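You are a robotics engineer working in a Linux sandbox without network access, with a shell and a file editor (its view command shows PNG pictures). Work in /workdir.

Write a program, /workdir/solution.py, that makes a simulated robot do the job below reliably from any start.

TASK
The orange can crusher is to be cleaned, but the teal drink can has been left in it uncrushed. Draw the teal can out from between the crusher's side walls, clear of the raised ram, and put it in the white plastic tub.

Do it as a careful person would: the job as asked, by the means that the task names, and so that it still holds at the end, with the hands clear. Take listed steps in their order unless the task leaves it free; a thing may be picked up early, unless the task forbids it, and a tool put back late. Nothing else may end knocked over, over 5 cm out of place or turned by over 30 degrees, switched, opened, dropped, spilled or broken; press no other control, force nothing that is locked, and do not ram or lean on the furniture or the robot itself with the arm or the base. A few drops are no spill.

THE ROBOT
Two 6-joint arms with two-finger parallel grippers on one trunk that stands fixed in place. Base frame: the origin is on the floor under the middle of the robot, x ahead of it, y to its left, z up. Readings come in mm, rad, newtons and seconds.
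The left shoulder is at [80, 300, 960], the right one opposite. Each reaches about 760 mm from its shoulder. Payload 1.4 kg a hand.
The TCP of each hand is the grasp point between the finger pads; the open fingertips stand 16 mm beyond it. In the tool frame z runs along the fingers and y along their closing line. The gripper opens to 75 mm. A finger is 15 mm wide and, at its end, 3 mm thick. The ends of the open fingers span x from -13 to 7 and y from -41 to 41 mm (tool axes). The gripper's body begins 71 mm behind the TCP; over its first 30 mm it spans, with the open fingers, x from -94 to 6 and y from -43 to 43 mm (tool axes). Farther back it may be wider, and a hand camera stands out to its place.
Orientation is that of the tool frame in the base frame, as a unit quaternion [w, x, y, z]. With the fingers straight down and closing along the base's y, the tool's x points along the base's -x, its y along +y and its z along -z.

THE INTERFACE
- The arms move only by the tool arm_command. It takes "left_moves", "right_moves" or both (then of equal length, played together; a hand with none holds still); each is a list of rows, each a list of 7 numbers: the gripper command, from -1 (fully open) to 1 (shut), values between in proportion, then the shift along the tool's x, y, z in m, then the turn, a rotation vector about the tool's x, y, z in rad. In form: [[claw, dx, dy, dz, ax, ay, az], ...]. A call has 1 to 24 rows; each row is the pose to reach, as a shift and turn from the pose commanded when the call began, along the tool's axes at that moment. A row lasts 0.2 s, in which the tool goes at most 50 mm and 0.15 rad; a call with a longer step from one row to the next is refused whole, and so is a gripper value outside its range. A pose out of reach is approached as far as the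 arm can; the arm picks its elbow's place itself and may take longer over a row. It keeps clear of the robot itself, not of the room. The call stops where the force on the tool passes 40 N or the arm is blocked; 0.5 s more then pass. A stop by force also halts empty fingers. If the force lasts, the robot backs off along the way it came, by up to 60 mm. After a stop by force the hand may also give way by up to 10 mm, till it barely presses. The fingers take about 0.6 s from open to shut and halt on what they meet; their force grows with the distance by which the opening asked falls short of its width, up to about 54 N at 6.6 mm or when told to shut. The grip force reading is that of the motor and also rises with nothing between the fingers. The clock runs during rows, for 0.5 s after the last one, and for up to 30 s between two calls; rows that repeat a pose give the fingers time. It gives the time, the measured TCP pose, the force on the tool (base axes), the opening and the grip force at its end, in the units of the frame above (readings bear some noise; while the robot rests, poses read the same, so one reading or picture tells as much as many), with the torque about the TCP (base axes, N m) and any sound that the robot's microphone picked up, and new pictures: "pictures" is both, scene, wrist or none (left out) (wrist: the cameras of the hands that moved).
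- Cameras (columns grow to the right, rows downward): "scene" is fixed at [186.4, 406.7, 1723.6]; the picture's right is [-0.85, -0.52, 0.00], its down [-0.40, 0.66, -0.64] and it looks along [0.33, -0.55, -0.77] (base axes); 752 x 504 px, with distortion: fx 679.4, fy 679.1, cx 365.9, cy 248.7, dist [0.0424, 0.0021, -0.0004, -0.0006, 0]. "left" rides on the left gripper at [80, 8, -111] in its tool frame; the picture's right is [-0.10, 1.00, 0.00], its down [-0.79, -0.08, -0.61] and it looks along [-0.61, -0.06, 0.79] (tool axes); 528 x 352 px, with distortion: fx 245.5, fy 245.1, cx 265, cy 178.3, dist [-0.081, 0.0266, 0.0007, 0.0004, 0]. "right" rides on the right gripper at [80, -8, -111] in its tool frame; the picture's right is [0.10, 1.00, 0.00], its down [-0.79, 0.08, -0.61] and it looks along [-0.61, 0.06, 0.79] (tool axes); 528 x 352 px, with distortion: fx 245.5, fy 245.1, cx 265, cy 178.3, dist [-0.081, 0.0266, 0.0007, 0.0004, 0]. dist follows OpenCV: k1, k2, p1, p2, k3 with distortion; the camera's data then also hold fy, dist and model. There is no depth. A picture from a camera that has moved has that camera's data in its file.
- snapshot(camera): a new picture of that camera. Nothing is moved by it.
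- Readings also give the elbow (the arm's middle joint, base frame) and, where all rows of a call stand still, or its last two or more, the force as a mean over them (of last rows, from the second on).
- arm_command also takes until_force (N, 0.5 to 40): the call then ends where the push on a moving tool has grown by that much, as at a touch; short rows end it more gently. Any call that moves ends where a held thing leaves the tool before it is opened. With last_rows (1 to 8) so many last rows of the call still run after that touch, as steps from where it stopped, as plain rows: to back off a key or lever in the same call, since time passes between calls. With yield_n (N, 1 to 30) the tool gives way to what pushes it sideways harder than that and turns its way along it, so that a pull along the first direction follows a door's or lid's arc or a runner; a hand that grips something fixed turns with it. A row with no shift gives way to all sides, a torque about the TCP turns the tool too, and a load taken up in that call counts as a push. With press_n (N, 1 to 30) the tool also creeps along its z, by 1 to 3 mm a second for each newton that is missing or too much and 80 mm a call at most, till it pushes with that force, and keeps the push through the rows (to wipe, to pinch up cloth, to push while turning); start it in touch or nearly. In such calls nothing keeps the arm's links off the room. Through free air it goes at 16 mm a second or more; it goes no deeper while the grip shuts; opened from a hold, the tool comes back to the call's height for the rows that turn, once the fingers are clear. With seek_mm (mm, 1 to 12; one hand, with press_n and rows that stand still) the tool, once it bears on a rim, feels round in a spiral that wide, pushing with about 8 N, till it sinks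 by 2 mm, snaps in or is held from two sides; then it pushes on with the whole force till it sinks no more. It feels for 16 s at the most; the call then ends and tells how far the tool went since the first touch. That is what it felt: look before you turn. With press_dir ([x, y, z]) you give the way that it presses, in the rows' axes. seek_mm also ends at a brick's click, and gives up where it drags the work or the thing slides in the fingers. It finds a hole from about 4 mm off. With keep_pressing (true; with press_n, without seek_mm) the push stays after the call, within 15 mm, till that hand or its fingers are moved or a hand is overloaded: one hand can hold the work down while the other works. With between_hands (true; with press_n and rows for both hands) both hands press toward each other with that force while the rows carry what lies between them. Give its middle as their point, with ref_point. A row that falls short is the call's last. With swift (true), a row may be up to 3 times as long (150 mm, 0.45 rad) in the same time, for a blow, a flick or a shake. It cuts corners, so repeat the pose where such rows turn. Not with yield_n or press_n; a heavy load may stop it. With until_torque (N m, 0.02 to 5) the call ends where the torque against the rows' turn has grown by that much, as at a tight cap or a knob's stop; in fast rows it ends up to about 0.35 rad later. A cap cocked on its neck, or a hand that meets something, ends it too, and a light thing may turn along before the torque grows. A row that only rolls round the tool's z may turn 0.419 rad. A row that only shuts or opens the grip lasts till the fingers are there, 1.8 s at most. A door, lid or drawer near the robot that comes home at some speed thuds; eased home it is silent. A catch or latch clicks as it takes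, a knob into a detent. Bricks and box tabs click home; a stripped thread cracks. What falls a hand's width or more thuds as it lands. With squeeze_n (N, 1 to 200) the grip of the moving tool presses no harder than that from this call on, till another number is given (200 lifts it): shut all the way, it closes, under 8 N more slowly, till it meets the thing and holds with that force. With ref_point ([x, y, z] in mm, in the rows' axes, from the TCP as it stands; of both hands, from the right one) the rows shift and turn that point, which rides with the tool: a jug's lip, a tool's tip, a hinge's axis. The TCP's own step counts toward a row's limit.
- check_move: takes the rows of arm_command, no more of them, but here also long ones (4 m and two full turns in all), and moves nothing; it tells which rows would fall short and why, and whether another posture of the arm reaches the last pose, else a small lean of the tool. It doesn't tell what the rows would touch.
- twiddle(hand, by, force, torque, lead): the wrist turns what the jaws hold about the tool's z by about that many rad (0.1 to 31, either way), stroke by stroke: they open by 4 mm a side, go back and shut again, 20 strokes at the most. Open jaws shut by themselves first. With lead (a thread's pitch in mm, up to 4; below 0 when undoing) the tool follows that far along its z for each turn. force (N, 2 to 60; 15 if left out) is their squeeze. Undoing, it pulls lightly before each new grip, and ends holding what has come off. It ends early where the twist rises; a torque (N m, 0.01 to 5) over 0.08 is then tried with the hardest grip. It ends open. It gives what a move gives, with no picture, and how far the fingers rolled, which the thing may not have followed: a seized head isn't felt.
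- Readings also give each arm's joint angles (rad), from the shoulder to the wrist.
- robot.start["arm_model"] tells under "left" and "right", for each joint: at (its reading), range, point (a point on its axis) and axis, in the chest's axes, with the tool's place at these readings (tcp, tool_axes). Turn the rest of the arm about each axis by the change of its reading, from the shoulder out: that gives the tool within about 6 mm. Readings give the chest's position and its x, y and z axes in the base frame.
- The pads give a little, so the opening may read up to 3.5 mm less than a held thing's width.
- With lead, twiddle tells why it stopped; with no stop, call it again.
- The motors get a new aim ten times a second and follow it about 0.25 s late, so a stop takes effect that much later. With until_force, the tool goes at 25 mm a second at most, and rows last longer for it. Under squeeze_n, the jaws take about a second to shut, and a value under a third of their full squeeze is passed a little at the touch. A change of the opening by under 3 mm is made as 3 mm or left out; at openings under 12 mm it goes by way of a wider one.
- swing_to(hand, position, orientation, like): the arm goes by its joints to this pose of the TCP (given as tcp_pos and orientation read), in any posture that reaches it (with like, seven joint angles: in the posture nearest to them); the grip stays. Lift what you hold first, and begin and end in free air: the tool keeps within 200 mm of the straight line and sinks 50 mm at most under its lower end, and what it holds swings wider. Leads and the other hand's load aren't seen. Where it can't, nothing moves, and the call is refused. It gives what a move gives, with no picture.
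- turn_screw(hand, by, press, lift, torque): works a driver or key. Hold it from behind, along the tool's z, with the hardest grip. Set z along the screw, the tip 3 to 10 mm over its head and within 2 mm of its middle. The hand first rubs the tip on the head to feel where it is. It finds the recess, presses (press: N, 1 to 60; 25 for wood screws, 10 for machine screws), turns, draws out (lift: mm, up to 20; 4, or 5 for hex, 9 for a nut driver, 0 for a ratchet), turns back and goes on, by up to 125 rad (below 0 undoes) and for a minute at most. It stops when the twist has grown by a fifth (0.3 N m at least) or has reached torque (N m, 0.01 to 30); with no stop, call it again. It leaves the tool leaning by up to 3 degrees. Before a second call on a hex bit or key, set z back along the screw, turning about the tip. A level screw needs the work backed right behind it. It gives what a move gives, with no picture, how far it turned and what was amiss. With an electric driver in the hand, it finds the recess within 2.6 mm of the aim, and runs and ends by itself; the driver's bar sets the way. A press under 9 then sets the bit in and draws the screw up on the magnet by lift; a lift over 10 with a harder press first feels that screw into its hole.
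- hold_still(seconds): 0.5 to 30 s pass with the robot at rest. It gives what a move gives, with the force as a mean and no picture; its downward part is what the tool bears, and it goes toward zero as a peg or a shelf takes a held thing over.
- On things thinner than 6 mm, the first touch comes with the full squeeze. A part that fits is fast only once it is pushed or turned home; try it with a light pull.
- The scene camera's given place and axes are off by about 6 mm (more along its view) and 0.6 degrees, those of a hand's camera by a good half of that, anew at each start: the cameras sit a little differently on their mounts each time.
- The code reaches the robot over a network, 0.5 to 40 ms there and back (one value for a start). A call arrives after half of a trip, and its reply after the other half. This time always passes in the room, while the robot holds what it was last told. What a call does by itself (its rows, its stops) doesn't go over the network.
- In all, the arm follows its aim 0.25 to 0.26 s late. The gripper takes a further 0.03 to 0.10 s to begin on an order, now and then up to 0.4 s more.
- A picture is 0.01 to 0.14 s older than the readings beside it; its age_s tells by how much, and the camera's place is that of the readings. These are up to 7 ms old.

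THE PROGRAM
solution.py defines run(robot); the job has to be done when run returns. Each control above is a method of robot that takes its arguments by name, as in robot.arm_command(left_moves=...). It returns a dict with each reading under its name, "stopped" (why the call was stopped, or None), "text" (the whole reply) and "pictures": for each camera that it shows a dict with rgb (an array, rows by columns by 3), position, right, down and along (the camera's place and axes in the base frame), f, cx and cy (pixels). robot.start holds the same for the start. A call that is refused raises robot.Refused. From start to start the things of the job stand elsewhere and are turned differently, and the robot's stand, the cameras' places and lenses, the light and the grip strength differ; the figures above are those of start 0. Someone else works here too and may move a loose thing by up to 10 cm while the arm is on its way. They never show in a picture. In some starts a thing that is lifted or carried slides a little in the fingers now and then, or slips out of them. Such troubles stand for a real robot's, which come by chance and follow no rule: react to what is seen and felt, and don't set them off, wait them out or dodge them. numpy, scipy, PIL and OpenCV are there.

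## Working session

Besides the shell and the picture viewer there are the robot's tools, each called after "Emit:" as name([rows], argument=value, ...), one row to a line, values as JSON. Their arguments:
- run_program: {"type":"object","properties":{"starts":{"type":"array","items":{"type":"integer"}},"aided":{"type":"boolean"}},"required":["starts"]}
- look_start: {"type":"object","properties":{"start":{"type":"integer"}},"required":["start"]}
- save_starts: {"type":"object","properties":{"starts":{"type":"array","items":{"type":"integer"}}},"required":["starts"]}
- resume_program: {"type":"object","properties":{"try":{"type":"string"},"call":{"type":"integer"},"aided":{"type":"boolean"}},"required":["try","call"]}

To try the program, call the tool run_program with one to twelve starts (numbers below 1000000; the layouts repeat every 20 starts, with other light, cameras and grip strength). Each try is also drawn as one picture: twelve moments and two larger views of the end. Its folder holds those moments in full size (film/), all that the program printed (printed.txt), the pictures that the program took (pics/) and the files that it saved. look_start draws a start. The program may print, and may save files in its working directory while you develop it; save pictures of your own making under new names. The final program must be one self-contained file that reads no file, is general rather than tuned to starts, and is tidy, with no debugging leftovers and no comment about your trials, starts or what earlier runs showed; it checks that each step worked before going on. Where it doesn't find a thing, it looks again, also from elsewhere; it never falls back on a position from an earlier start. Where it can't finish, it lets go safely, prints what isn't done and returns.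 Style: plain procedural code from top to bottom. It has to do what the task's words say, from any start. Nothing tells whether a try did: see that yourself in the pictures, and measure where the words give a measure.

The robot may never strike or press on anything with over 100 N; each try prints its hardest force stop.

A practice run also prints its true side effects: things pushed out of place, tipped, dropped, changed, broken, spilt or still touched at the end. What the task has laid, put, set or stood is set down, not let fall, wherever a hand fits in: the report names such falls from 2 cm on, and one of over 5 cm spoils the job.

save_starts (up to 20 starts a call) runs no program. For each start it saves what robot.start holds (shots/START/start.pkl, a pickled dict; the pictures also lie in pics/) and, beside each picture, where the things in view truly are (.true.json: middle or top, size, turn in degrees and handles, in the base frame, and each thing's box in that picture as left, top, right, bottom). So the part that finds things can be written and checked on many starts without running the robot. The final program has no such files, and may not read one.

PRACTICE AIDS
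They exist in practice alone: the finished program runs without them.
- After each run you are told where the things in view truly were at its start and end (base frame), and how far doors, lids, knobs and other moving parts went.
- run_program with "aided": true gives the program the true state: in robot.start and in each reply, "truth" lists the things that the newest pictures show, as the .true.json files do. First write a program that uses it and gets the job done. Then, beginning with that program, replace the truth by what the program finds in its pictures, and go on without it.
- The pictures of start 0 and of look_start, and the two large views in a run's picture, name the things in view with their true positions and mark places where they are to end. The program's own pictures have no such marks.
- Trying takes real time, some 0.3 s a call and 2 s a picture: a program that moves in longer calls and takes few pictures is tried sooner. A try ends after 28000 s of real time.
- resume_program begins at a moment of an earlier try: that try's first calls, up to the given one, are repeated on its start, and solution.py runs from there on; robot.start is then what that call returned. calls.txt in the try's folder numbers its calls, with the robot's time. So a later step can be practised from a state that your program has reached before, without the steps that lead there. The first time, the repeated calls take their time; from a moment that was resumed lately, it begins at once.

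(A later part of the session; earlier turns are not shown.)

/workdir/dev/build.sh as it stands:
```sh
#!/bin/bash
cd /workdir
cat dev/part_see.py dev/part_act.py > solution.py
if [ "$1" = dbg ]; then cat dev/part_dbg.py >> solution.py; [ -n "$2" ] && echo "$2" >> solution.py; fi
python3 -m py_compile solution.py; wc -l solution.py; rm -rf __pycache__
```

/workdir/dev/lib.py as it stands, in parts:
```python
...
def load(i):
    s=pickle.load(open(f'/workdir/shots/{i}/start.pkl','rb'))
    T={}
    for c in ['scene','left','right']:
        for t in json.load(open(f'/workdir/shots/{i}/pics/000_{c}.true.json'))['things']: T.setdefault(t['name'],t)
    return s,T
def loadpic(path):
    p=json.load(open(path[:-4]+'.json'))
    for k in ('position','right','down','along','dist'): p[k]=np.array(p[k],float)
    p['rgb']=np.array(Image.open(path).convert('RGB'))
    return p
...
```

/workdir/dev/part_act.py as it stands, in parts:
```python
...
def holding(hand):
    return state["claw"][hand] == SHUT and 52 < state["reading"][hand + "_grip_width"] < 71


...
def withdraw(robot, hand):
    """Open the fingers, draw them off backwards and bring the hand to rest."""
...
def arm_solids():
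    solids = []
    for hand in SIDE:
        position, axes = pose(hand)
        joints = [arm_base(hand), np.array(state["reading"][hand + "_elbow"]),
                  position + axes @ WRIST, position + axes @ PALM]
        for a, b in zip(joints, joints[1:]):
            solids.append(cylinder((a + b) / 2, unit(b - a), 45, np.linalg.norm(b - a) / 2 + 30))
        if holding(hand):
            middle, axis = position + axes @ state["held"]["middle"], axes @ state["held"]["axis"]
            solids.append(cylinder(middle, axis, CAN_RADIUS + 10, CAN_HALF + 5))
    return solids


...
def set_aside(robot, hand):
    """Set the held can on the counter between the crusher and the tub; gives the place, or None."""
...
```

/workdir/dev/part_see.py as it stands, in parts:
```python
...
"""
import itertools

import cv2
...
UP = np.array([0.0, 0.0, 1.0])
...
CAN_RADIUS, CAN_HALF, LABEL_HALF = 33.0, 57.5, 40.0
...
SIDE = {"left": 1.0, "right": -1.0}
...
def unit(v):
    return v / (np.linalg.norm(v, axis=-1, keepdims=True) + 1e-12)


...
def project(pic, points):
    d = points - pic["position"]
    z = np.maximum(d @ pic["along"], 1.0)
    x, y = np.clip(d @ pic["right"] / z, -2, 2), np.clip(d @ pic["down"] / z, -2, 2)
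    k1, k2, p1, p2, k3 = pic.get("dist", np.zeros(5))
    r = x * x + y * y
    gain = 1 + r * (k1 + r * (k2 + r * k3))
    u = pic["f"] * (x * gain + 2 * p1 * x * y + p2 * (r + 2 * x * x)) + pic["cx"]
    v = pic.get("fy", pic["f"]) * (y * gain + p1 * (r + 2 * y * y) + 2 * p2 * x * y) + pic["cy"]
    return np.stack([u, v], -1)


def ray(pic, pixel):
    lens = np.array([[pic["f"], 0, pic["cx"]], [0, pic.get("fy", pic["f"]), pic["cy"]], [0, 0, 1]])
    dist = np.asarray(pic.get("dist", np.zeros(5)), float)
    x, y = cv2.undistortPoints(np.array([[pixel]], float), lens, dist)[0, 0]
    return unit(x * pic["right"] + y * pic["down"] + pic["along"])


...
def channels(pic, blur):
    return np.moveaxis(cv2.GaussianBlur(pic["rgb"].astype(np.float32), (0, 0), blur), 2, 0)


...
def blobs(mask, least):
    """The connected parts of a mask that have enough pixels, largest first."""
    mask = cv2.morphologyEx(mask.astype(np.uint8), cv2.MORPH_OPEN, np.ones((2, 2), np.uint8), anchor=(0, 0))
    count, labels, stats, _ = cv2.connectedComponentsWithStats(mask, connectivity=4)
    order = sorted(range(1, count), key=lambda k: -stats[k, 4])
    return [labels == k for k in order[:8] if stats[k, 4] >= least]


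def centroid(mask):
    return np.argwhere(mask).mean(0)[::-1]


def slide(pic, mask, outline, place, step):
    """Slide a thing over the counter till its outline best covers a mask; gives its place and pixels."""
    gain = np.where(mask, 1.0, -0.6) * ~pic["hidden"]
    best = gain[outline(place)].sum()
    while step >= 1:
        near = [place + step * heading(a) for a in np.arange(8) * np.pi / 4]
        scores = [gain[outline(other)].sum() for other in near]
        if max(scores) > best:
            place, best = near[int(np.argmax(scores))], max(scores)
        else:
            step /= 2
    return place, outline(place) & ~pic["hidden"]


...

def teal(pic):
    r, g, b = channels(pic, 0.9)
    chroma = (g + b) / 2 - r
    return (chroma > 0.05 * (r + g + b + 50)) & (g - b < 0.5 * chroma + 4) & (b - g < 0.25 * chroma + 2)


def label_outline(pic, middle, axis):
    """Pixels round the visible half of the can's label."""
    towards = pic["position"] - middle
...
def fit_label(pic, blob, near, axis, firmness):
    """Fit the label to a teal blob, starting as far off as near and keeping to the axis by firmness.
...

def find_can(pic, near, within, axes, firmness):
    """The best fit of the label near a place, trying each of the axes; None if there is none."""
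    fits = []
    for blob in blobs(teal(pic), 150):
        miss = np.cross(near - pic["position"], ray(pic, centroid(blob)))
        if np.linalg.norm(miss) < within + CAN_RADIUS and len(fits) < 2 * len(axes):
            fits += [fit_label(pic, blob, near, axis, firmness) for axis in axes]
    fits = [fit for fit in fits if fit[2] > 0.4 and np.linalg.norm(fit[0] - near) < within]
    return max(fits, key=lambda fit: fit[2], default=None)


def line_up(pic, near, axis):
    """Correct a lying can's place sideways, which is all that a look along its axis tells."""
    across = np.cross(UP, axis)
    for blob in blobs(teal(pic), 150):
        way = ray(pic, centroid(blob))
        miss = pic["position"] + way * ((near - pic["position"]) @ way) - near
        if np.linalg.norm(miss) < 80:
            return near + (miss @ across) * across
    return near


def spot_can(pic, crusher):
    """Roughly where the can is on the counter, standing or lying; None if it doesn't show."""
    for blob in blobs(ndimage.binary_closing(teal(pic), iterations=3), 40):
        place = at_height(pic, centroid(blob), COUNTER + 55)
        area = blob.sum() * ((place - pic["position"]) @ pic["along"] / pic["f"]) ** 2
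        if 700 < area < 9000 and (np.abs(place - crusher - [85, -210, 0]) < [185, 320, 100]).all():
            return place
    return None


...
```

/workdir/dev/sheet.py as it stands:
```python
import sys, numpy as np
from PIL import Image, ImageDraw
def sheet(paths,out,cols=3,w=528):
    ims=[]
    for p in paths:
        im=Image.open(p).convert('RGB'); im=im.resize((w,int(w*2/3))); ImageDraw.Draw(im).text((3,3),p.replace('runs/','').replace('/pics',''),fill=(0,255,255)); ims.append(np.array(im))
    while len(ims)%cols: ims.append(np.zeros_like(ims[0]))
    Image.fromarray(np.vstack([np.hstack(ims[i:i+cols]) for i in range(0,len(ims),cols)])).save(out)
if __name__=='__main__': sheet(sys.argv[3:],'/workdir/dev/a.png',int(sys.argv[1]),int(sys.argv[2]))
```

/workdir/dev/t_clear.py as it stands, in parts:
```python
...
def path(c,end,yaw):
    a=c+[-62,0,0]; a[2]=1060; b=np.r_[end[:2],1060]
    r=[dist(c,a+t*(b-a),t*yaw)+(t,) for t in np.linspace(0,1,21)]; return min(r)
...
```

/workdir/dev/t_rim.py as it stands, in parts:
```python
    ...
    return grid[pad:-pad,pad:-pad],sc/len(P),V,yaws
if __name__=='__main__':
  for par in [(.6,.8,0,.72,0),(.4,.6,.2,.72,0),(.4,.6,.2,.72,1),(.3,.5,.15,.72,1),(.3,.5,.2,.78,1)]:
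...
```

Emit:
run_program(starts=[100,101,102,103,104,105,106,107,108,109])

```text
start 100: the program ran to its end; ended at 43 s after 29 calls; force stops 0; side effects: none; picture: runs/013_start100/film.png
truly, at the start (base frame, mm): empty drink can middle [515.0, 180.0, 947.0], turned 0.0 degrees; food tub middle [545.0, -135.0, 912.0], turned -64.0 degrees; empty tonic bottle middle [550.0, -451.0, 970.0], turned 118.0 degrees; bottle crusher stop button middle [536.0, 500.0, 820.0], slid to -0.0 (shut 0.0, open 4.0); bottle crusher crush button middle [536.0, 580.0, 820.0], slid to -0.0 (shut 0.0, open 4.0); can crusher lever middle [524.0, 180.0, 1168.0], turned to -0.0 degrees (shut 0.0, open 95.0); empty ale bottle middle [828.0, -346.0, 992.0], turned -28.0 degrees
truly, at the end (base frame, mm): empty drink can middle [536.0, -129.0, 941.0], turned -42.0 degrees; food tub middle [545.0, -135.0, 912.0], turned -64.0 degrees; empty tonic bottle middle [550.0, -451.0, 970.0], turned 118.0 degrees; can crusher lever middle [524.0, 180.0, 1168.0], turned to -0.0 degrees (shut 0.0, open 95.0)
truly, parts that move: bottle crusher stop button slides from 0 (shut) to 4 (open) mm: -0 at the start, -0 to -0 on the way, -0 at the end; bottle crusher crush button slides from 0 (shut) to 4 (open) mm: -0 at the start, -0 to -0 on the way, -0 at the end; can crusher lever turns from 0 (shut) to 95 (open) degrees: -0 at the start, -0 to -0 on the way, -0 at the end
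The teal can is in the tub.

start 101: the program ran to its end; ended at 45 s after 31 calls; force stops 0; side effects: none; picture: runs/013_start101/film.png
truly, at the start (base frame, mm): empty drink can middle [515.0, 180.0, 947.0], turned 0.0 degrees; food tub middle [606.0, -163.0, 912.0], turned 135.0 degrees; empty tonic bottle middle [550.0, -451.0, 970.0], turned 118.0 degrees; bottle crusher stop button middle [536.0, 500.0, 820.0], slid to -0.0 (shut 0.0, open 4.0); bottle crusher crush button middle [536.0, 580.0, 820.0], slid to -0.0 (shut 0.0, open 4.0); can crusher lever middle [524.0, 180.0, 1168.0], turned to -0.0 degrees (shut 0.0, open 95.0); bottle crusher lid middle [671.0, 620.0, 940.0], turned to -0.0 degrees (shut 0.0, open 95.0); empty ale bottle middle [828.0, -346.0, 992.0], turned -28.0 degrees
truly, at the end (base frame, mm): empty drink can middle [595.0, -148.0, 941.0], turned -41.0 degrees; food tub middle [606.0, -163.0, 912.0], turned 135.0 degrees; empty tonic bottle middle [550.0, -451.0, 970.0], turned 118.0 degrees; can crusher lever middle [524.0, 180.0, 1168.0], turned to -0.0 degrees (shut 0.0, open 95.0); bottle crusher stop button middle [536.0, 500.0, 820.0], slid to -0.0 (shut 0.0, open 4.0); bottle crusher crush button middle [536.0, 580.0, 820.0], slid to -0.0 (shut 0.0, open 4.0)
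truly, parts that move: bottle crusher stop button slides from 0 (shut) to 4 (open) mm: -0 at the start, -0 to -0 on the way, -0 at the end; bottle crusher crush button slides from 0 (shut) to 4 (open) mm: -0 at the start, -0 to -0 on the way, -0 at the end; can crusher lever turns from 0 (shut) to 95 (open) degrees: -0 at the start, -0 to -0 on the way, -0 at the end; bottle crusher lid turns from 0 (shut) to 95 (open) degrees: -0 at the start, -0 to -0 on the way, -0 at the end
The teal can is in the tub.

start 102: the program ran to its end; ended at 42 s after 29 calls; force stops 0; side effects: none; picture: runs/013_start102/film.png
truly, at the start (base frame, mm): empty drink can middle [515.0, 230.0, 947.0], turned 0.0 degrees; food tub middle [564.0, -95.0, 912.0], turned -175.0 degrees; empty tonic bottle middle [550.0, -401.0, 970.0], turned 118.0 degrees; bottle crusher stop button middle [536.0, 550.0, 820.0], slid to -0.0 (shut 0.0, open 4.0); can crusher lever middle [524.0, 230.0, 1168.0], turned to -0.0 degrees (shut 0.0, open 95.0); bottle crusher crush button middle [536.0, 630.0, 820.0], slid to -0.0 (shut 0.0, open 4.0)
truly, at the end (base frame, mm): empty drink can middle [542.0, -73.0, 941.0], turned -39.0 degrees; food tub middle [564.0, -95.0, 912.0], turned -175.0 degrees; can crusher lever middle [524.0, 230.0, 1168.0], turned to -0.0 degrees (shut 0.0, open 95.0); empty tonic bottle middle [550.0, -401.0, 970.0], turned 118.0 degrees; bottle crusher stop button middle [536.0, 550.0, 820.0], slid to -0.0 (shut 0.0, open 4.0); bottle crusher crush button middle [536.0, 630.0, 820.0], slid to -0.0 (shut 0.0, open 4.0)
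truly, parts that move: bottle crusher stop button slides from 0 (shut) to 4 (open) mm: -0 at the start, -0 to -0 on the way, -0 at the end; can crusher lever turns from 0 (shut) to 95 (open) degrees: -0 at the start, -0 to -0 on the way, -0 at the end; bottle crusher crush button slides from 0 (shut) to 4 (open) mm: -0 at the start, -0 to -0 on the way, -0 at the end
The teal can is in the tub.

start 103: the program ran to its end; ended at 145 s after 97 calls; force stops 0; side effects: none; picture: runs/013_start103/film.png
truly, at the start (base frame, mm): empty drink can middle [565.0, 180.0, 947.0], turned 0.0 degrees; food tub middle [607.0, -167.0, 912.0], turned 50.0 degrees; empty tonic bottle middle [600.0, -451.0, 970.0], turned 118.0 degrees; bottle crusher stop button middle [586.0, 500.0, 820.0], slid to -0.0 (shut 0.0, open 4.0); bottle crusher crush button middle [586.0, 580.0, 820.0], slid to -0.0 (shut 0.0, open 4.0); can crusher lever middle [574.0, 180.0, 1168.0], turned to -0.0 degrees (shut 0.0, open 95.0)
truly, at the end (base frame, mm): empty drink can middle [619.0, -214.0, 941.0], turned -60.0 degrees; food tub middle [632.0, -218.0, 912.0], turned 49.0 degrees; empty tonic bottle middle [600.0, -451.0, 970.0], turned 118.0 degrees; can crusher lever middle [574.0, 180.0, 1168.0], turned to -0.0 degrees (shut 0.0, open 95.0); bottle crusher stop button middle [586.0, 500.0, 820.0], slid to -0.0 (shut 0.0, open 4.0)
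truly, parts that move: bottle crusher stop button slides from 0 (shut) to 4 (open) mm: -0 at the start, -0 to -0 on the way, -0 at the end; bottle crusher crush button slides from 0 (shut) to 4 (open) mm: -0 at the start, -0 to -0 on the way, -0 at the end; can crusher lever turns from 0 (shut) to 95 (open) degrees: -0 at the start, -0 to -0 on the way, -0 at the end
The teal can is in the tub.

start 104: the program ran to its end; ended at 44 s after 29 calls; force stops 0; side effects: none; picture: runs/013_start104/film.png
truly, at the start (base frame, mm): empty drink can middle [515.0, 180.0, 947.0], turned 0.0 degrees; food tub middle [600.0, -167.0, 912.0], turned 93.0 degrees; empty tonic bottle middle [550.0, -451.0, 970.0], turned 118.0 degrees; bottle crusher stop button middle [536.0, 500.0, 820.0], slid to -0.0 (shut 0.0, open 4.0); bottle crusher crush button middle [536.0, 580.0, 820.0], slid to -0.0 (shut 0.0, open 4.0); can crusher lever middle [524.0, 180.0, 1168.0], turned to -0.0 degrees (shut 0.0, open 95.0); bottle crusher lid middle [671.0, 620.0, 940.0], turned to -0.0 degrees (shut 0.0, open 95.0); empty ale bottle middle [828.0, -346.0, 992.0], turned -28.0 degrees
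truly, at the end (base frame, mm): empty drink can middle [594.0, -153.0, 941.0], turned -34.0 degrees; food tub middle [600.0, -167.0, 912.0], turned 93.0 degrees; empty tonic bottle middle [550.0, -451.0, 970.0], turned 118.0 degrees; can crusher lever middle [524.0, 180.0, 1168.0], turned to -0.0 degrees (shut 0.0, open 95.0)
truly, parts that move: bottle crusher stop button slides from 0 (shut) to 4 (open) mm: -0 at the start, -0 to -0 on the way, -0 at the end; bottle crusher crush button slides from 0 (shut) to 4 (open) mm: -0 at the start, -0 to -0 on the way, -0 at the end; can crusher lever turns from 0 (shut) to 95 (open) degrees: -0 at the start, -0 to -0 on the way, -0 at the end; bottle crusher lid turns from 0 (shut) to 95 (open) degrees: -0 at the start, -0 to -0 on the way, -0 at the end
The teal can is in the tub.

start 105: the program ran to its end; ended at 42 s after 28 calls; force stops 0; side effects: none; picture: runs/013_start105/film.png
truly, at the start (base frame, mm): empty drink can middle [515.0, 180.0, 947.0], turned 0.0 degrees; food tub middle [631.0, -138.0, 912.0], turned -13.0 degrees; empty tonic bottle middle [550.0, -451.0, 970.0], turned 118.0 degrees; bottle crusher stop button middle [536.0, 500.0, 820.0], slid to -0.0 (shut 0.0, open 4.0); bottle crusher crush button middle [536.0, 580.0, 820.0], slid to -0.0 (shut 0.0, open 4.0); can crusher lever middle [524.0, 180.0, 1168.0], turned to -0.0 degrees (shut 0.0, open 95.0); empty ale bottle middle [828.0, -346.0, 992.0], turned -28.0 degrees
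truly, at the end (base frame, mm): empty drink can middle [609.0, -111.0, 941.0], turned -28.0 degrees; food tub middle [631.0, -138.0, 912.0], turned -13.0 degrees; empty tonic bottle middle [550.0, -451.0, 970.0], turned 118.0 degrees; can crusher lever middle [524.0, 180.0, 1168.0], turned to -0.0 degrees (shut 0.0, open 95.0)
truly, parts that move: bottle crusher stop button slides from 0 (shut) to 4 (open) mm: -0 at the start, -0 to -0 on the way, -0 at the end; bottle crusher crush button slides from 0 (shut) to 4 (open) mm: -0 at the start, -0 to -0 on the way, -0 at the end; can crusher lever turns from 0 (shut) to 95 (open) degrees: -0 at the start, -0 to -0 on the way, -0 at the end
The teal can is in the tub.

start 106: the program ran to its end; ended at 41 s after 27 calls; force stops 0; side effects: none; picture: runs/013_start106/film.png
truly, at the start (base frame, mm): empty drink can middle [515.0, 130.0, 947.0], turned 0.0 degrees; food tub middle [570.0, -214.0, 912.0], turned 124.0 degrees; bottle crusher stop button middle [536.0, 450.0, 820.0], slid to -0.0 (shut 0.0, open 4.0); empty tonic bottle middle [550.0, -501.0, 970.0], turned 118.0 degrees; bottle crusher crush button middle [536.0, 530.0, 820.0], slid to -0.0 (shut 0.0, open 4.0); can crusher lever middle [524.0, 130.0, 1168.0], turned to -0.0 degrees (shut 0.0, open 95.0); bottle crusher lid middle [671.0, 570.0, 940.0], turned to -0.0 degrees (shut 0.0, open 95.0); empty drink can middle [839.0, -252.0, 937.0], turned 8.0 degrees
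truly, at the end (base frame, mm): empty drink can middle [557.0, -190.0, 941.0], turned -39.0 degrees; food tub middle [570.0, -214.0, 912.0], turned 124.0 degrees; empty tonic bottle middle [550.0, -501.0, 970.0], turned 118.0 degrees; bottle crusher stop button middle [536.0, 450.0, 820.0], slid to -0.0 (shut 0.0, open 4.0); can crusher lever middle [524.0, 130.0, 1168.0], turned to -0.0 degrees (shut 0.0, open 95.0); bottle crusher lid middle [671.0, 570.0, 940.0], turned to -0.0 degrees (shut 0.0, open 95.0)
truly, parts that move: bottle crusher stop button slides from 0 (shut) to 4 (open) mm: -0 at the start, -0 to -0 on the way, -0 at the end; bottle crusher crush button slides from 0 (shut) to 4 (open) mm: -0 at the start, -0 to -0 on the way, -0 at the end; can crusher lever turns from 0 (shut) to 95 (open) degrees: -0 at the start, -0 to -0 on the way, -0 at the end; bottle crusher lid turns from 0 (shut) to 95 (open) degrees: -0 at the start, -0 to -0 on the way, -0 at the end
The teal can is in the tub.

start 107: the program ran to its end; ended at 77 s after 55 calls; force stops 0; side effects: none; picture: runs/013_start107/film.png
truly, at the start (base frame, mm): empty drink can middle [515.0, 180.0, 947.0], turned 0.0 degrees; food tub middle [638.0, -165.0, 912.0], turned 66.0 degrees; empty tonic bottle middle [550.0, -451.0, 970.0], turned 118.0 degrees; bottle crusher stop button middle [536.0, 500.0, 820.0], slid to -0.0 (shut 0.0, open 4.0); bottle crusher crush button middle [536.0, 580.0, 820.0], slid to -0.0 (shut 0.0, open 4.0); can crusher lever middle [524.0, 180.0, 1168.0], turned to -0.0 degrees (shut 0.0, open 95.0); bottle crusher lid middle [671.0, 620.0, 940.0], turned to -0.0 degrees (shut 0.0, open 95.0); empty ale bottle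 middle [828.0, -346.0, 992.0], turned -28.0 degrees
truly, at the end (base frame, mm): empty drink can middle [625.0, -169.0, 941.0], turned -25.0 degrees; food tub middle [638.0, -165.0, 912.0], turned 65.0 degrees; empty tonic bottle middle [550.0, -451.0, 970.0], turned 118.0 degrees; can crusher lever middle [524.0, 180.0, 1168.0], turned to -0.0 degrees (shut 0.0, open 95.0); bottle crusher stop button middle [536.0, 500.0, 820.0], slid to -0.0 (shut 0.0, open 4.0); bottle crusher crush button middle [536.0, 580.0, 820.0], slid to -0.0 (shut 0.0, open 4.0)
truly, parts that move: bottle crusher stop button slides from 0 (shut) to 4 (open) mm: -0 at the start, -0 to -0 on the way, -0 at the end; bottle crusher crush button slides from 0 (shut) to 4 (open) mm: -0 at the start, -0 to -0 on the way, -0 at the end; can crusher lever turns from 0 (shut) to 95 (open) degrees: -0 at the start, -0 to -0 on the way, -0 at the end; bottle crusher lid turns from 0 (shut) to 95 (open) degrees: -0 at the start, -0 to -0 on the way, -0 at the end
The teal can is in the tub.

start 108: the program ran to its end; ended at 45 s after 30 calls; force stops 0; side effects: none; picture: runs/013_start108/film.png
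truly, at the start (base frame, mm): empty drink can middle [565.0, 230.0, 947.0], turned 0.0 degrees; food tub middle [633.0, -114.0, 912.0], turned 180.0 degrees; empty tonic bottle middle [600.0, -401.0, 970.0], turned 118.0 degrees; bottle crusher stop button middle [586.0, 550.0, 820.0], slid to -0.0 (shut 0.0, open 4.0); can crusher lever middle [574.0, 230.0, 1168.0], turned to -0.0 degrees (shut 0.0, open 95.0); bottle crusher crush button middle [586.0, 630.0, 820.0], slid to -0.0 (shut 0.0, open 4.0)
truly, at the end (base frame, mm): empty drink can middle [619.0, -108.0, 941.0], turned -39.0 degrees; food tub middle [633.0, -114.0, 912.0], turned 180.0 degrees; can crusher lever middle [574.0, 230.0, 1168.0], turned to -0.0 degrees (shut 0.0, open 95.0); empty tonic bottle middle [600.0, -401.0, 970.0], turned 118.0 degrees; bottle crusher stop button middle [586.0, 550.0, 820.0], slid to -0.0 (shut 0.0, open 4.0); bottle crusher crush button middle [586.0, 630.0, 820.0], slid to -0.0 (shut 0.0, open 4.0)
truly, parts that move: bottle crusher stop button slides from 0 (shut) to 4 (open) mm: -0 at the start, -0 to -0 on the way, -0 at the end; can crusher lever turns from 0 (shut) to 95 (open) degrees: -0 at the start, -0 to -0 on the way, -0 at the end; bottle crusher crush button slides from 0 (shut) to 4 (open) mm: -0 at the start, -0 to -0 on the way, -0 at the end
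The teal can is in the tub.

start 109: the program ran to its end; ended at 42 s after 29 calls; force stops 0; side effects: none; picture: runs/013_start109/film.png
truly, at the start (base frame, mm): empty drink can middle [515.0, 180.0, 947.0], turned 0.0 degrees; food tub middle [559.0, -142.0, 912.0], turned -134.0 degrees; empty tonic bottle middle [550.0, -451.0, 970.0], turned 118.0 degrees; bottle crusher stop button middle [536.0, 500.0, 820.0], slid to -0.0 (shut 0.0, open 4.0); can crusher lever middle [524.0, 180.0, 1168.0], turned to -0.0 degrees (shut 0.0, open 95.0); empty ale bottle middle [828.0, -346.0, 992.0], turned -28.0 degrees
truly, at the end (base frame, mm): empty drink can middle [567.0, -143.0, 941.0], turned -42.0 degrees; food tub middle [559.0, -142.0, 912.0], turned -134.0 degrees; empty tonic bottle middle [550.0, -451.0, 970.0], turned 118.0 degrees; can crusher lever middle [524.0, 180.0, 1168.0], turned to -0.0 degrees (shut 0.0, open 95.0)
truly, parts that move: bottle crusher stop button slides from 0 (shut) to 4 (open) mm: -0 at the start, -0 to -0 on the way, -0 at the end; can crusher lever turns from 0 (shut) to 95 (open) degrees: -0 at the start, -0 to -0 on the way, -0 at the end
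The teal can is in the tub.
```

View /workdir/runs/013_start103/film.png

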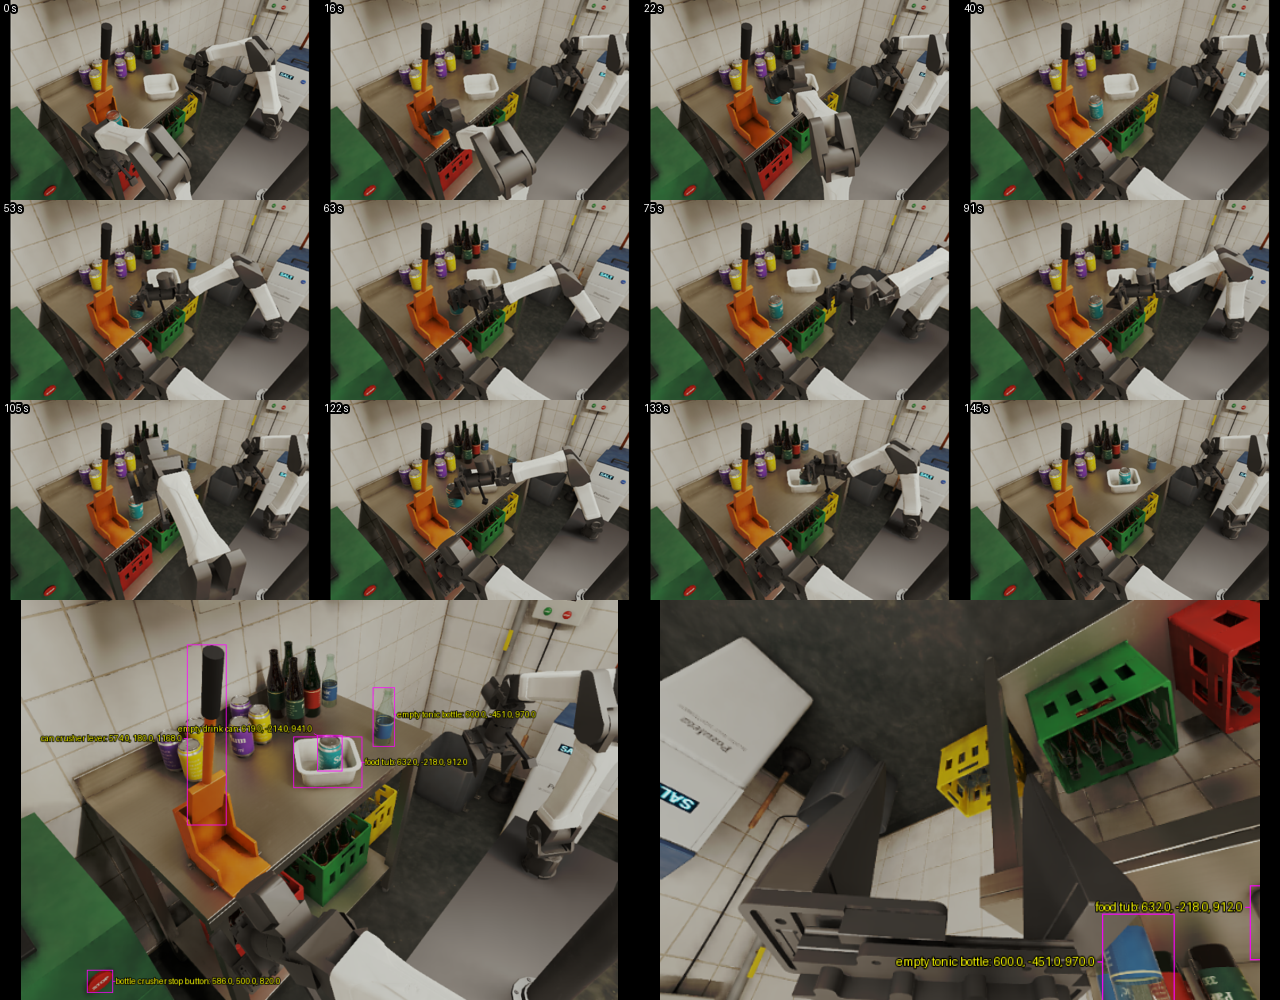

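```bash
cd /workdir; sed -n '1,3p;30,100p' runs/013_start103/calls.txt | cut -c1-110 | paste - - | cut -c1-220; ls runs/013_start103/pics/*.png | xargs -n1 basename | tr '\n' ' '
```

```text
1 2.6 s arm_command	2 4.9 s arm_command
3 5.0 s snapshot	30 40.8 s check_move
31 45.5 s arm_command	32 46.5 s arm_command
33 47.9 s arm_command	34 49.1 s arm_command
35 50.3 s arm_command	36 51.5 s arm_command
37 53.1 s arm_command	38 54.8 s arm_command
39 57.3 s arm_command	40 58.7 s arm_command
41 60.1 s arm_command	42 61.4 s arm_command
43 62.8 s arm_command	44 63.9 s arm_command
45 64.8 s arm_command	46 65.8 s arm_command
47 66.7 s arm_command	48 67.7 s arm_command
49 68.6 s arm_command	50 70.2 s arm_command
51 71.9 s arm_command	52 73.1 s arm_command
53 75.0 s arm_command	54 79.0 s arm_command
55 79.0 s snapshot	56 79.2 s check_move
57 84.0 s arm_command	58 85.1 s arm_command
59 86.5 s arm_command	60 87.7 s arm_command
61 88.7 s arm_command	62 89.7 s arm_command
63 91.5 s arm_command	64 92.5 s arm_command
65 94.2 s arm_command	66 99.2 s arm_command
67 99.2 s snapshot	68 99.5 s check_move
69 102.0 s arm_command	70 103.2 s arm_command
71 105.1 s arm_command	72 107.7 s arm_command
73 107.7 s check_move	74 112.5 s arm_command
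75 113.5 s arm_command	76 114.8 s arm_command
77 116.0 s arm_command	78 117.1 s arm_command
79 118.4 s arm_command	80 120.0 s arm_command
81 121.7 s arm_command	82 125.3 s arm_command
83 126.8 s arm_command	84 128.2 s arm_command
85 129.5 s arm_command	86 130.9 s arm_command
87 131.8 s arm_command	88 132.8 s arm_command
89 133.7 s arm_command	90 134.6 s arm_command
91 135.6 s arm_command	92 136.7 s arm_command
93 138.5 s arm_command	94 139.4 s arm_command
95 140.7 s arm_command	96 144.9 s arm_command
97 144.9 s snapshot	
000_left.png 000_right.png 000_scene.png 003_scene.png 004_left.png 005_left.png 006_left.png 008_left.png 009_left.png 010_left.png 015_left.png 015_scene.png 016_left.png 016_scene.png 034_scene.png 036_right.png 037_right.png 039_right.png 040_right.png 041_right.png 042_right.png 045_right.png 045_scene.png 046_right.png 046_scene.png 065_scene.png 067_right.png 068_right.png 070_right.png 071_right.png 072_right.png 080_scene.png 082_left.png 088_right.png 090_right.png 091_right.png 092_right.png 093_right.png 094_right.png 097_right.png 097_scene.png 098_right.png 098_scene.png 115_scene.png 
```

```bash
cd /workdir; cat > dev/t_seq.py <<'E'
import sys; sys.path.insert(0,'/workdir/dev')
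from lib import loadpic
from part_see import *
np.set_printoptions(precision=2,suppress=True,linewidth=220)
d=sys.argv[1]; m=np.array(eval(sys.argv[2]),float); ax=UP
for f,gap in zip(sys.argv[3:],(150,105,70,42,22,0)):
    pic=loadpic(f'{d}/pics/{f}.png'); fm=0.05 if gap>100 else .5
    print(f,[(int(b.sum()),)+tuple(np.round(x,2) for x in fit_label(pic,b,m,ax,fm)) for b in blobs(teal(pic),150)[:2]])
    r=find_can(pic,m,140,[ax],fm)
    if r: m,ax=r[:2]
E
python3 dev/t_seq.py runs/013_start103 "[575,50,937]" 067_right 068_right 070_right 071_right 072_right; python3 dev/sheet.py 3 500 runs/013_start103/pics/{070,071,072}_right.png
```

```text
067_right [(3662, array([573.22,  56.38, 953.97]), array([-0.06, -0.06,  1.  ]), np.float64(0.97))]
068_right [(5919, array([572.51,  53.37, 952.15]), array([-0.05, -0.05,  1.  ]), np.float64(0.99))]
070_right [(8013, array([573.42,  50.54, 950.67]), array([-0.05, -0.04,  1.  ]), np.float64(1.0))]
071_right [(8951, array([573.97,  48.07, 949.15]), array([-0.05, -0.04,  1.  ]), np.float64(0.91))]
072_right [(8617, array([599.79,  60.14, 919.2 ]), array([-0.07, -0.02,  1.  ]), np.float64(0.39)), (3853, array([607.67,  86.64, 982.6 ]), array([0.3 , 0.34, 0.89]), np.float64(0.51))]
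```

View /workdir/dev/a.png

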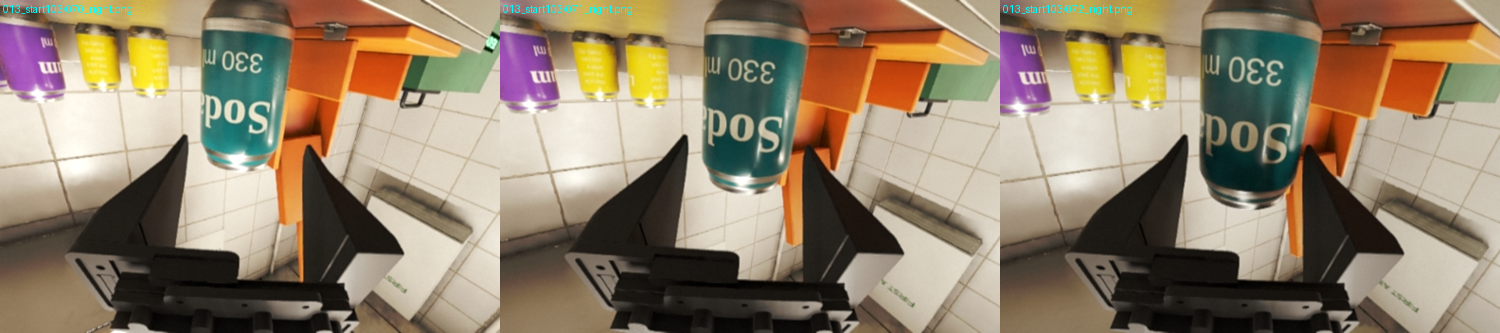

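```bash
cd /workdir; cat > dev/t_all.py <<'E'
import sys,glob,json,pickle; sys.path.insert(0,'/workdir/dev')
from lib import loadpic,load
import part_see
from part_see import *
from multiprocessing import Pool
np.set_printoptions(precision=2,suppress=True,linewidth=220)
def seq(d):
    out=[]; i=int(d.split('start')[1]); s,T=load(i%20); c0=np.array(T['empty drink can']['centre'],float)
    for hand in ('left','right'):
        m=c0 if hand=='left' else c0+[10,-130,-10]; ax=UP; prev=None
        for k,f in enumerate(sorted(glob.glob(f'{d}/pics/*_{hand}.png'))[1:9]):
            pic=loadpic(f); R=np.array([pic['right'],pic['down'],pic['along']])
            if k>=6 and prev is not None: m=pic['position']+prev[0]@R; ax=prev[1]@R
            r=find_can(pic,m,140 if k<6 else 35,[ax],0.05 if k<2 else .5 if k<6 else .2)
            out.append((f,k,m,ax,r))
            if r: m,ax=r[:2]; prev=(R@(m-pic['position']),R@ax)
    return out
if __name__=='__main__':
    ds=sorted(glob.glob('runs/00[68]_start*')+glob.glob('runs/01[3-9]_start*'))
    res=sum(Pool(8).map(seq,ds),[])
    pickle.dump(res,open('dev/res_%s.pkl'%sys.argv[1],'wb'))
    for k in range(8):
        sh=np.array([r[4][2] if r[4] else 0 for r in res if r[1]==k]); st=np.array([np.linalg.norm(r[4][0]-r[2]) for r in res if r[1]==k and r[4]])
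        print(k,len(sh),'share',np.percentile(sh,[0,5,25,50]),'step',np.percentile(st,[50,90,100]))
    print([(r[0][5:].replace('/pics',''),r[1],round(r[4][2],2) if r[4] else None) for r in res if not r[4] or r[4][2]<0.56])
E
nproc; time OMP_NUM_THREADS=1 python3 dev/t_all.py a
```

```text
2
0 44 share [0.89 0.93 0.97 0.99] step [15.33 26.47 31.07]
1 44 share [0.72 0.84 0.97 0.99] step [ 3.3   5.75 57.47]
2 44 share [0.88 0.92 0.95 0.99] step [ 1.99  4.24 69.34]
3 44 share [0.83 0.88 0.91 0.93] step [1.24 2.52 4.25]
4 44 share [0.79 0.86 0.91 0.96] step [0.9  2.   3.18]
5 44 share [0.69 0.74 0.9  0.93] step [1.23 1.98 4.49]
6 44 share [0.47 0.57 0.67 0.82] step [ 1.46  4.23 22.89]
7 42 share [0.   0.48 0.54 0.62] step [ 1.39  9.33 33.55]
[('006_start23/075_left.png', 7, None), ('006_start24/017_left.png', 6, np.float64(0.48)), ('006_start24/018_left.png', 7, np.float64(0.45)), ('006_start25/017_left.png', 6, np.float64(0.48)), ('006_start25/018_left.png', 7, np.float64(0.51)), ('006_start29/018_left.png', 7, np.float64(0.52)), ('008_start34/017_left.png', 7, np.float64(0.54)), ('008_start35/017_left.png', 7, np.float64(0.48)), ('008_start37/017_left.png', 7, np.float64(0.52)), ('008_start40/017_left.png', 7, np.float64(0.54)), ('008_start41/017_left.png', 7, np.float64(0.5)), ('008_start43/017_left.png', 7, np.float64(0.5)), ('013_start101/016_left.png', 7, np.float64(0.5)), ('013_start104/016_left.png', 7, np.float64(0.5)), ('013_start105/016_left.png', 7, np.float64(0.55))]
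real	0m6.020s
user	0m11.155s
sys	0m0.495s
```

```bash
cd /workdir; cp dev/part_see.py dev/part_see_v1.py; for n in 7 11; do python3 - $n <<'E'
import sys
s=open('dev/part_see_v1.py').read(); n=int(sys.argv[1])
s=s.replace('''def teal(pic):
    r, g, b = channels(pic, 0.9)
    chroma = (g + b) / 2 - r
    return (chroma > 0.05 * (r + g + b + 50)) & (g - b < 0.5 * chroma + 4) & (b - g < 0.25 * chroma + 2)
''','''def teal(pic):
    """Mask of the can's label, closed over its lettering."""
    r, g, b = channels(pic, 0.9)
    chroma = (g + b) / 2 - r
    mask = (chroma > 0.05 * (r + g + b + 50)) & (g - b < 0.5 * chroma + 4) & (b - g < 0.25 * chroma + 2)
    mask = cv2.morphologyEx(mask.astype(np.uint8), cv2.MORPH_OPEN, np.ones((2, 2), np.uint8), anchor=(0, 0))
    return cv2.morphologyEx(mask, cv2.MORPH_CLOSE, cv2.getStructuringElement(cv2.MORPH_ELLIPSE, (%d, %d))) > 0
'''%(n,n)).replace("blobs(ndimage.binary_closing(teal(pic), iterations=3), 40)","blobs(teal(pic), 40)")
open('dev/part_see.py','w').write(s)
E
OMP_NUM_THREADS=1 python3 dev/t_all.py c$n; python3 dev/t_seq.py runs/013_start103 "[575,50,937]" 067_right 068_right 070_right 071_right 072_right | tail -1; done
python3 - <<'E'
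import sys; sys.path.insert(0,'dev')
from lib import loadpic
from part_see_v1 import *
from PIL import Image
ims=[]
for f in ['013_start103/pics/072_right','006_start24/pics/018_left','008_start35/pics/017_left']:
    p=loadpic('runs/'+f+'.png'); im=p['rgb'].copy(); m=teal(p); im2=im.copy(); im2[m]=im[m]*0.5+[127,0,127]; ims.append(np.vstack([im,im2])[:,130:400])
Image.fromarray(np.hstack(ims)).save('dev/a.png')
E
```

```text
0 44 share [0.78 0.8  0.86 0.92] step [15.33 26.45 31.07]
1 44 share [0.69 0.77 0.84 0.87] step [ 3.29  5.75 57.5 ]
2 44 share [0.75 0.78 0.81 0.84] step [ 1.99  4.24 69.25]
3 44 share [0.75 0.76 0.85 0.89] step [1.24 2.52 4.31]
4 44 share [0.73 0.8  0.91 0.94] step [0.89 2.   3.16]
5 44 share [0.73 0.77 0.86 0.9 ] step [1.23 2.19 5.96]
6 44 share [0.41 0.49 0.63 0.77] step [ 1.46  4.22 27.04]
7 42 share [0.   0.02 0.51 0.59] step [ 1.58 11.76 32.31]
[('006_start23/018_left.png', 6, np.float64(0.49)), ('006_start23/075_left.png', 7, None), ('006_start24/017_left.png', 6, np.float64(0.41)), ('006_start24/018_left.png', 7, None), ('006_start25/017_left.png', 6, np.float64(0.47)), ('006_start25/018_left.png', 7, np.float64(0.4)), ('006_start29/018_left.png', 7, np.float64(0.52)), ('006_start30/017_left.png', 6, np.float64(0.55)), ('006_start31/017_left.png', 6, np.float64(0.54)), ('006_start33/018_left.png', 7, np.float64(0.53)), ('008_start23/017_left.png', 7, np.float64(0.46)), ('008_start23/047_right.png', 6, np.float64(0.51)), ('008_start35/017_left.png', 7, None), ('008_start37/017_left.png', 7, np.float64(0.47)), ('008_start40/017_left.png', 7, np.float64(0.5)), ('008_start41/017_left.png', 7, np.float64(0.49)), ('008_start43/017_left.png', 7, np.float64(0.46)), ('013_start101/016_left.png', 7, np.float64(0.47)), ('013_start104/016_left.png', 7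, np.float64(0.52)), ('013_start105/016_left.png', 7, np.float64(0.51)), ('013_start109/016_left.png', 7, np.float64(0.51))]
072_right [(13672, array([573.69,  47.19, 948.94]), array([-0.03, -0.04,  1.  ]), np.float64(0.83))]
0 44 share [0.78 0.8  0.86 0.92] step [15.33 26.45 31.07]
1 44 share [0.69 0.76 0.84 0.87] step [ 3.29  5.75 57.5 ]
2 44 share [0.75 0.78 0.81 0.84] step [ 1.99  4.24 69.25]
3 44 share [0.68 0.76 0.78 0.81] step [1.24 2.52 4.31]
4 44 share [0.73 0.8  0.86 0.89] step [0.89 2.   3.16]
5 44 share [0.73 0.76 0.86 0.9 ] step [1.23 2.19 6.69]
6 44 share [0.   0.51 0.63 0.75] step [ 1.46  4.54 28.38]
7 42 share [0.   0.   0.47 0.57] step [ 1.44  8.13 27.6 ]
[('006_start23/018_left.png', 6, np.float64(0.51)), ('006_start23/075_left.png', 7, None), ('006_start24/017_left.png', 6, None), ('006_start24/018_left.png', 7, None), ('006_start25/017_left.png', 6, None), ('006_start25/018_left.png', 7, np.float64(0.42)), ('006_start29/018_left.png', 7, np.float64(0.49)), ('006_start30/017_left.png', 6, np.float64(0.52)), ('006_start30/018_left.png', 7, np.float64(0.54)), ('006_start31/017_left.png', 6, np.float64(0.52)), ('006_start33/018_left.png', 7, np.float64(0.53)), ('008_start23/017_left.png', 7, np.float64(0.46)), ('008_start23/048_right.png', 7, None), ('008_start35/017_left.png', 7, None), ('008_start37/017_left.png', 7, np.float64(0.45)), ('008_start40/017_left.png', 7, np.float64(0.47)), ('008_start41/017_left.png', 7, np.float64(0.45)), ('013_start101/016_left.png', 7, np.float64(0.46)), ('013_start104/016_left.png', 7, np.float64(0.5)), ('013_start105/016_left.png', 7, np.float64(0.51)), ('013_start106/016_left.png', 7, np.float64(0.54)), ('013_start109/016_left.png', 7, np.float64(0.47))]
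072_right [(14693, array([573.69,  47.19, 948.94]), array([-0.03, -0.04,  1.  ]), np.float64(0.83))]
```

View /workdir/dev/a.png

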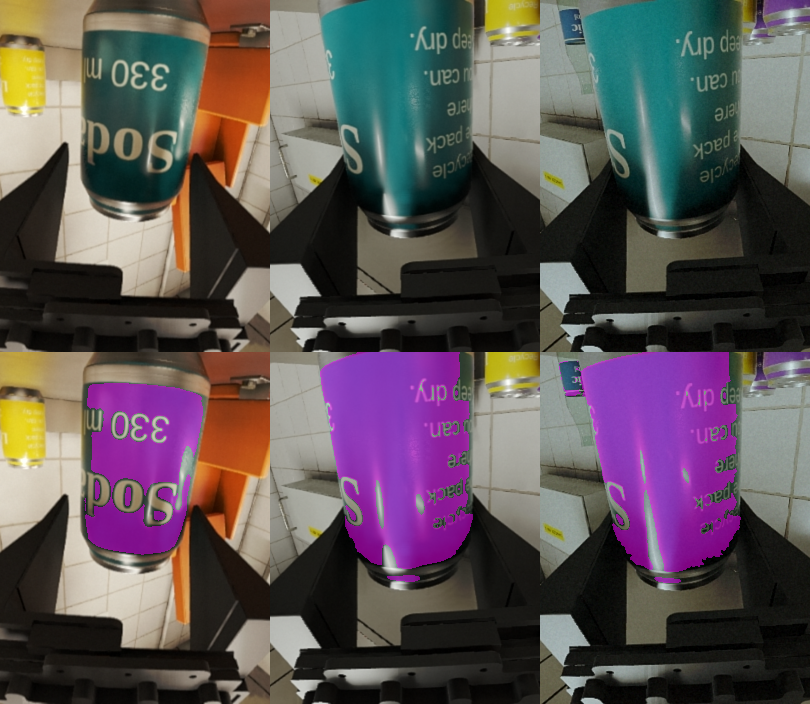

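```bash
cd /workdir; python3 - <<'E'
s=open('dev/part_see_v1.py').read()
i=s.index('def find_can('); j=s.index('def line_up(')
s=s[:i]+'''def find_can(pic, near, within, axes, firmness):
    """The best fit of the label near a place, trying each of the axes; None if there is none.

    Lettering may cut the label in two, so the mask is tried both as it is and with its gaps closed.
    """
    mask, fits = teal(pic), []
    for parts in (blobs(mask, 150), blobs(ndimage.binary_closing(mask, iterations=4), 150)):
        close_by = [blob for blob in parts if np.linalg.norm(off_sight(pic, blob, near)) < within + CAN_RADIUS]
        fits += [fit_label(pic, blob, near, axis, firmness) for blob in close_by[:2] for axis in axes]
    fits = [fit for fit in fits if fit[2] > 0.4 and np.linalg.norm(fit[0] - near) < within]
    return max(fits, key=lambda fit: fit[2], default=None)


'''+s[j:]
i=s.index('def line_up('); j=s.index('def spot_can(')
s=s[:i]+'''def line_up(pic, near, axis):
    """Correct a lying can's place sideways, which is all that a look along its axis tells."""
    across = np.cross(UP, axis)
    for blob in blobs(teal(pic), 150):
        miss = off_sight(pic, blob, near)
        if np.linalg.norm(miss) < 80:
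            return near + (miss @ across) * across
    return near


'''+s[j:]
s=s.replace('''def slide(pic, mask''','''def off_sight(pic, mask, place):
    """The shortest way from a place to the line of sight through the middle of a mask."""
    way = ray(pic, centroid(mask))
    return pic["position"] + way * ((place - pic["position"]) @ way) - place


def slide(pic, mask''')
open('dev/part_see.py','w').write(s)
E
OMP_NUM_THREADS=1 python3 dev/t_all.py d; python3 - <<'E'
import sys,pickle; sys.path.insert(0,'dev')
from lib import *
import part_see as P
p=loadpic('runs/013_start103/pics/072_right.png'); print(P.find_can(p,np.array([574,48,949.]),140,[P.unit(np.array([-.05,-.04,1]))],0.5))
a=pickle.load(open('dev/res_a.pkl','rb')); d=pickle.load(open('dev/res_d.pkl','rb'))
for x,y in zip(a,d):
    if x[4] and y[4] and np.linalg.norm(x[4][0]-y[4][0])>1.5: print(x[0],x[1],(y[4][0]-x[4][0]).round(1),round(x[4][2],2),round(y[4][2],2))
print([(x[0][5:].replace('/pics',''),x[1],(x[4][0]-x[2]).round(),round(np.degrees(np.arccos(x[4][1]@x[3])))) for x in d if x[1]>5 and x[4] and np.linalg.norm(x[4][0]-x[2])>5])
E
```

```text
0 44 share [0.89 0.93 0.97 0.99] step [15.33 26.47 31.07]
1 44 share [0.72 0.84 0.97 0.99] step [ 3.3   5.75 57.47]
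2 44 share [0.88 0.92 0.95 0.99] step [ 1.99  4.24 69.34]
3 44 share [0.83 0.88 0.91 0.93] step [1.24 2.52 4.25]
4 44 share [0.79 0.86 0.91 0.96] step [0.9  2.   3.18]
5 44 share [0.73 0.79 0.9  0.93] step [1.23 2.19 6.59]
6 44 share [0.47 0.57 0.67 0.82] step [ 1.46  4.23 27.63]
7 42 share [0.   0.48 0.55 0.64] step [ 1.39  9.33 33.55]
[('006_start23/075_left.png', 7, None), ('006_start24/017_left.png', 6, np.float64(0.48)), ('006_start24/018_left.png', 7, np.float64(0.45)), ('006_start25/017_left.png', 6, np.float64(0.48)), ('006_start25/018_left.png', 7, np.float64(0.52)), ('006_start29/018_left.png', 7, np.float64(0.52)), ('008_start34/017_left.png', 7, np.float64(0.54)), ('008_start35/017_left.png', 7, np.float64(0.48)), ('008_start37/017_left.png', 7, np.float64(0.52)), ('008_start40/017_left.png', 7, np.float64(0.55)), ('008_start41/017_left.png', 7, np.float64(0.5)), ('013_start101/016_left.png', 7, np.float64(0.5)), ('013_start104/016_left.png', 7, np.float64(0.51)), ('013_start105/016_left.png', 7, np.float64(0.55))]
(array([573.68987797,  47.18997952, 948.93958061]), array([-0.03169047, -0.04063894,  0.99867121]), np.float64(0.8020833333333334))
runs/006_start31/pics/042_right.png 5 [ 5.4  5.5 -2. ] 0.69 0.78
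[('006_start25/018_left.png', 7, array([-4.,  3., -1.]), 2), ('006_start26/045_right.png', 6, array([-18., -13.,   4.]), 2), ('006_start26/046_right.png', 7, array([-20., -11.,  -1.]), 1), ('006_start31/044_right.png', 6, array([-23., -15.,   3.]), 4), ('006_start31/045_right.png', 7, array([-18., -11.,  -2.]), 2), ('008_start23/047_right.png', 6, array([-13.,  -9.,   4.]), 2), ('008_start23/048_right.png', 7, array([-28., -17.,  -7.]), 3), ('008_start26/046_right.png', 6, array([-15., -13.,   3.]), 2), ('008_start26/047_right.png', 7, array([-27., -14.,  -9.]), 7), ('013_start105/016_left.png', 7, array([-7.,  6.,  0.]), 7)]
```

```bash
cd /workdir; python3 - <<'E'
p='dev/part_act.py'; s=open(p).read()
s=s.replace('''        for hand in SIDE:
            if holding(hand):
                set_aside(robot, hand)
                withdraw(robot, hand)
''','''        for hand in filter(holding, SIDE):
            with contextlib.suppress(RuntimeError, robot.Refused):
                set_aside(robot, hand)
                withdraw(robot, hand)
''')
open(p,'w').write(s)
p='dev/part_see.py'; s=open(p).read()
s=s.replace("import itertools\n","import contextlib\nimport itertools\n"); open(p,'w').write(s)
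E
dev/build.sh dbg
```

```text
949 solution.py
```

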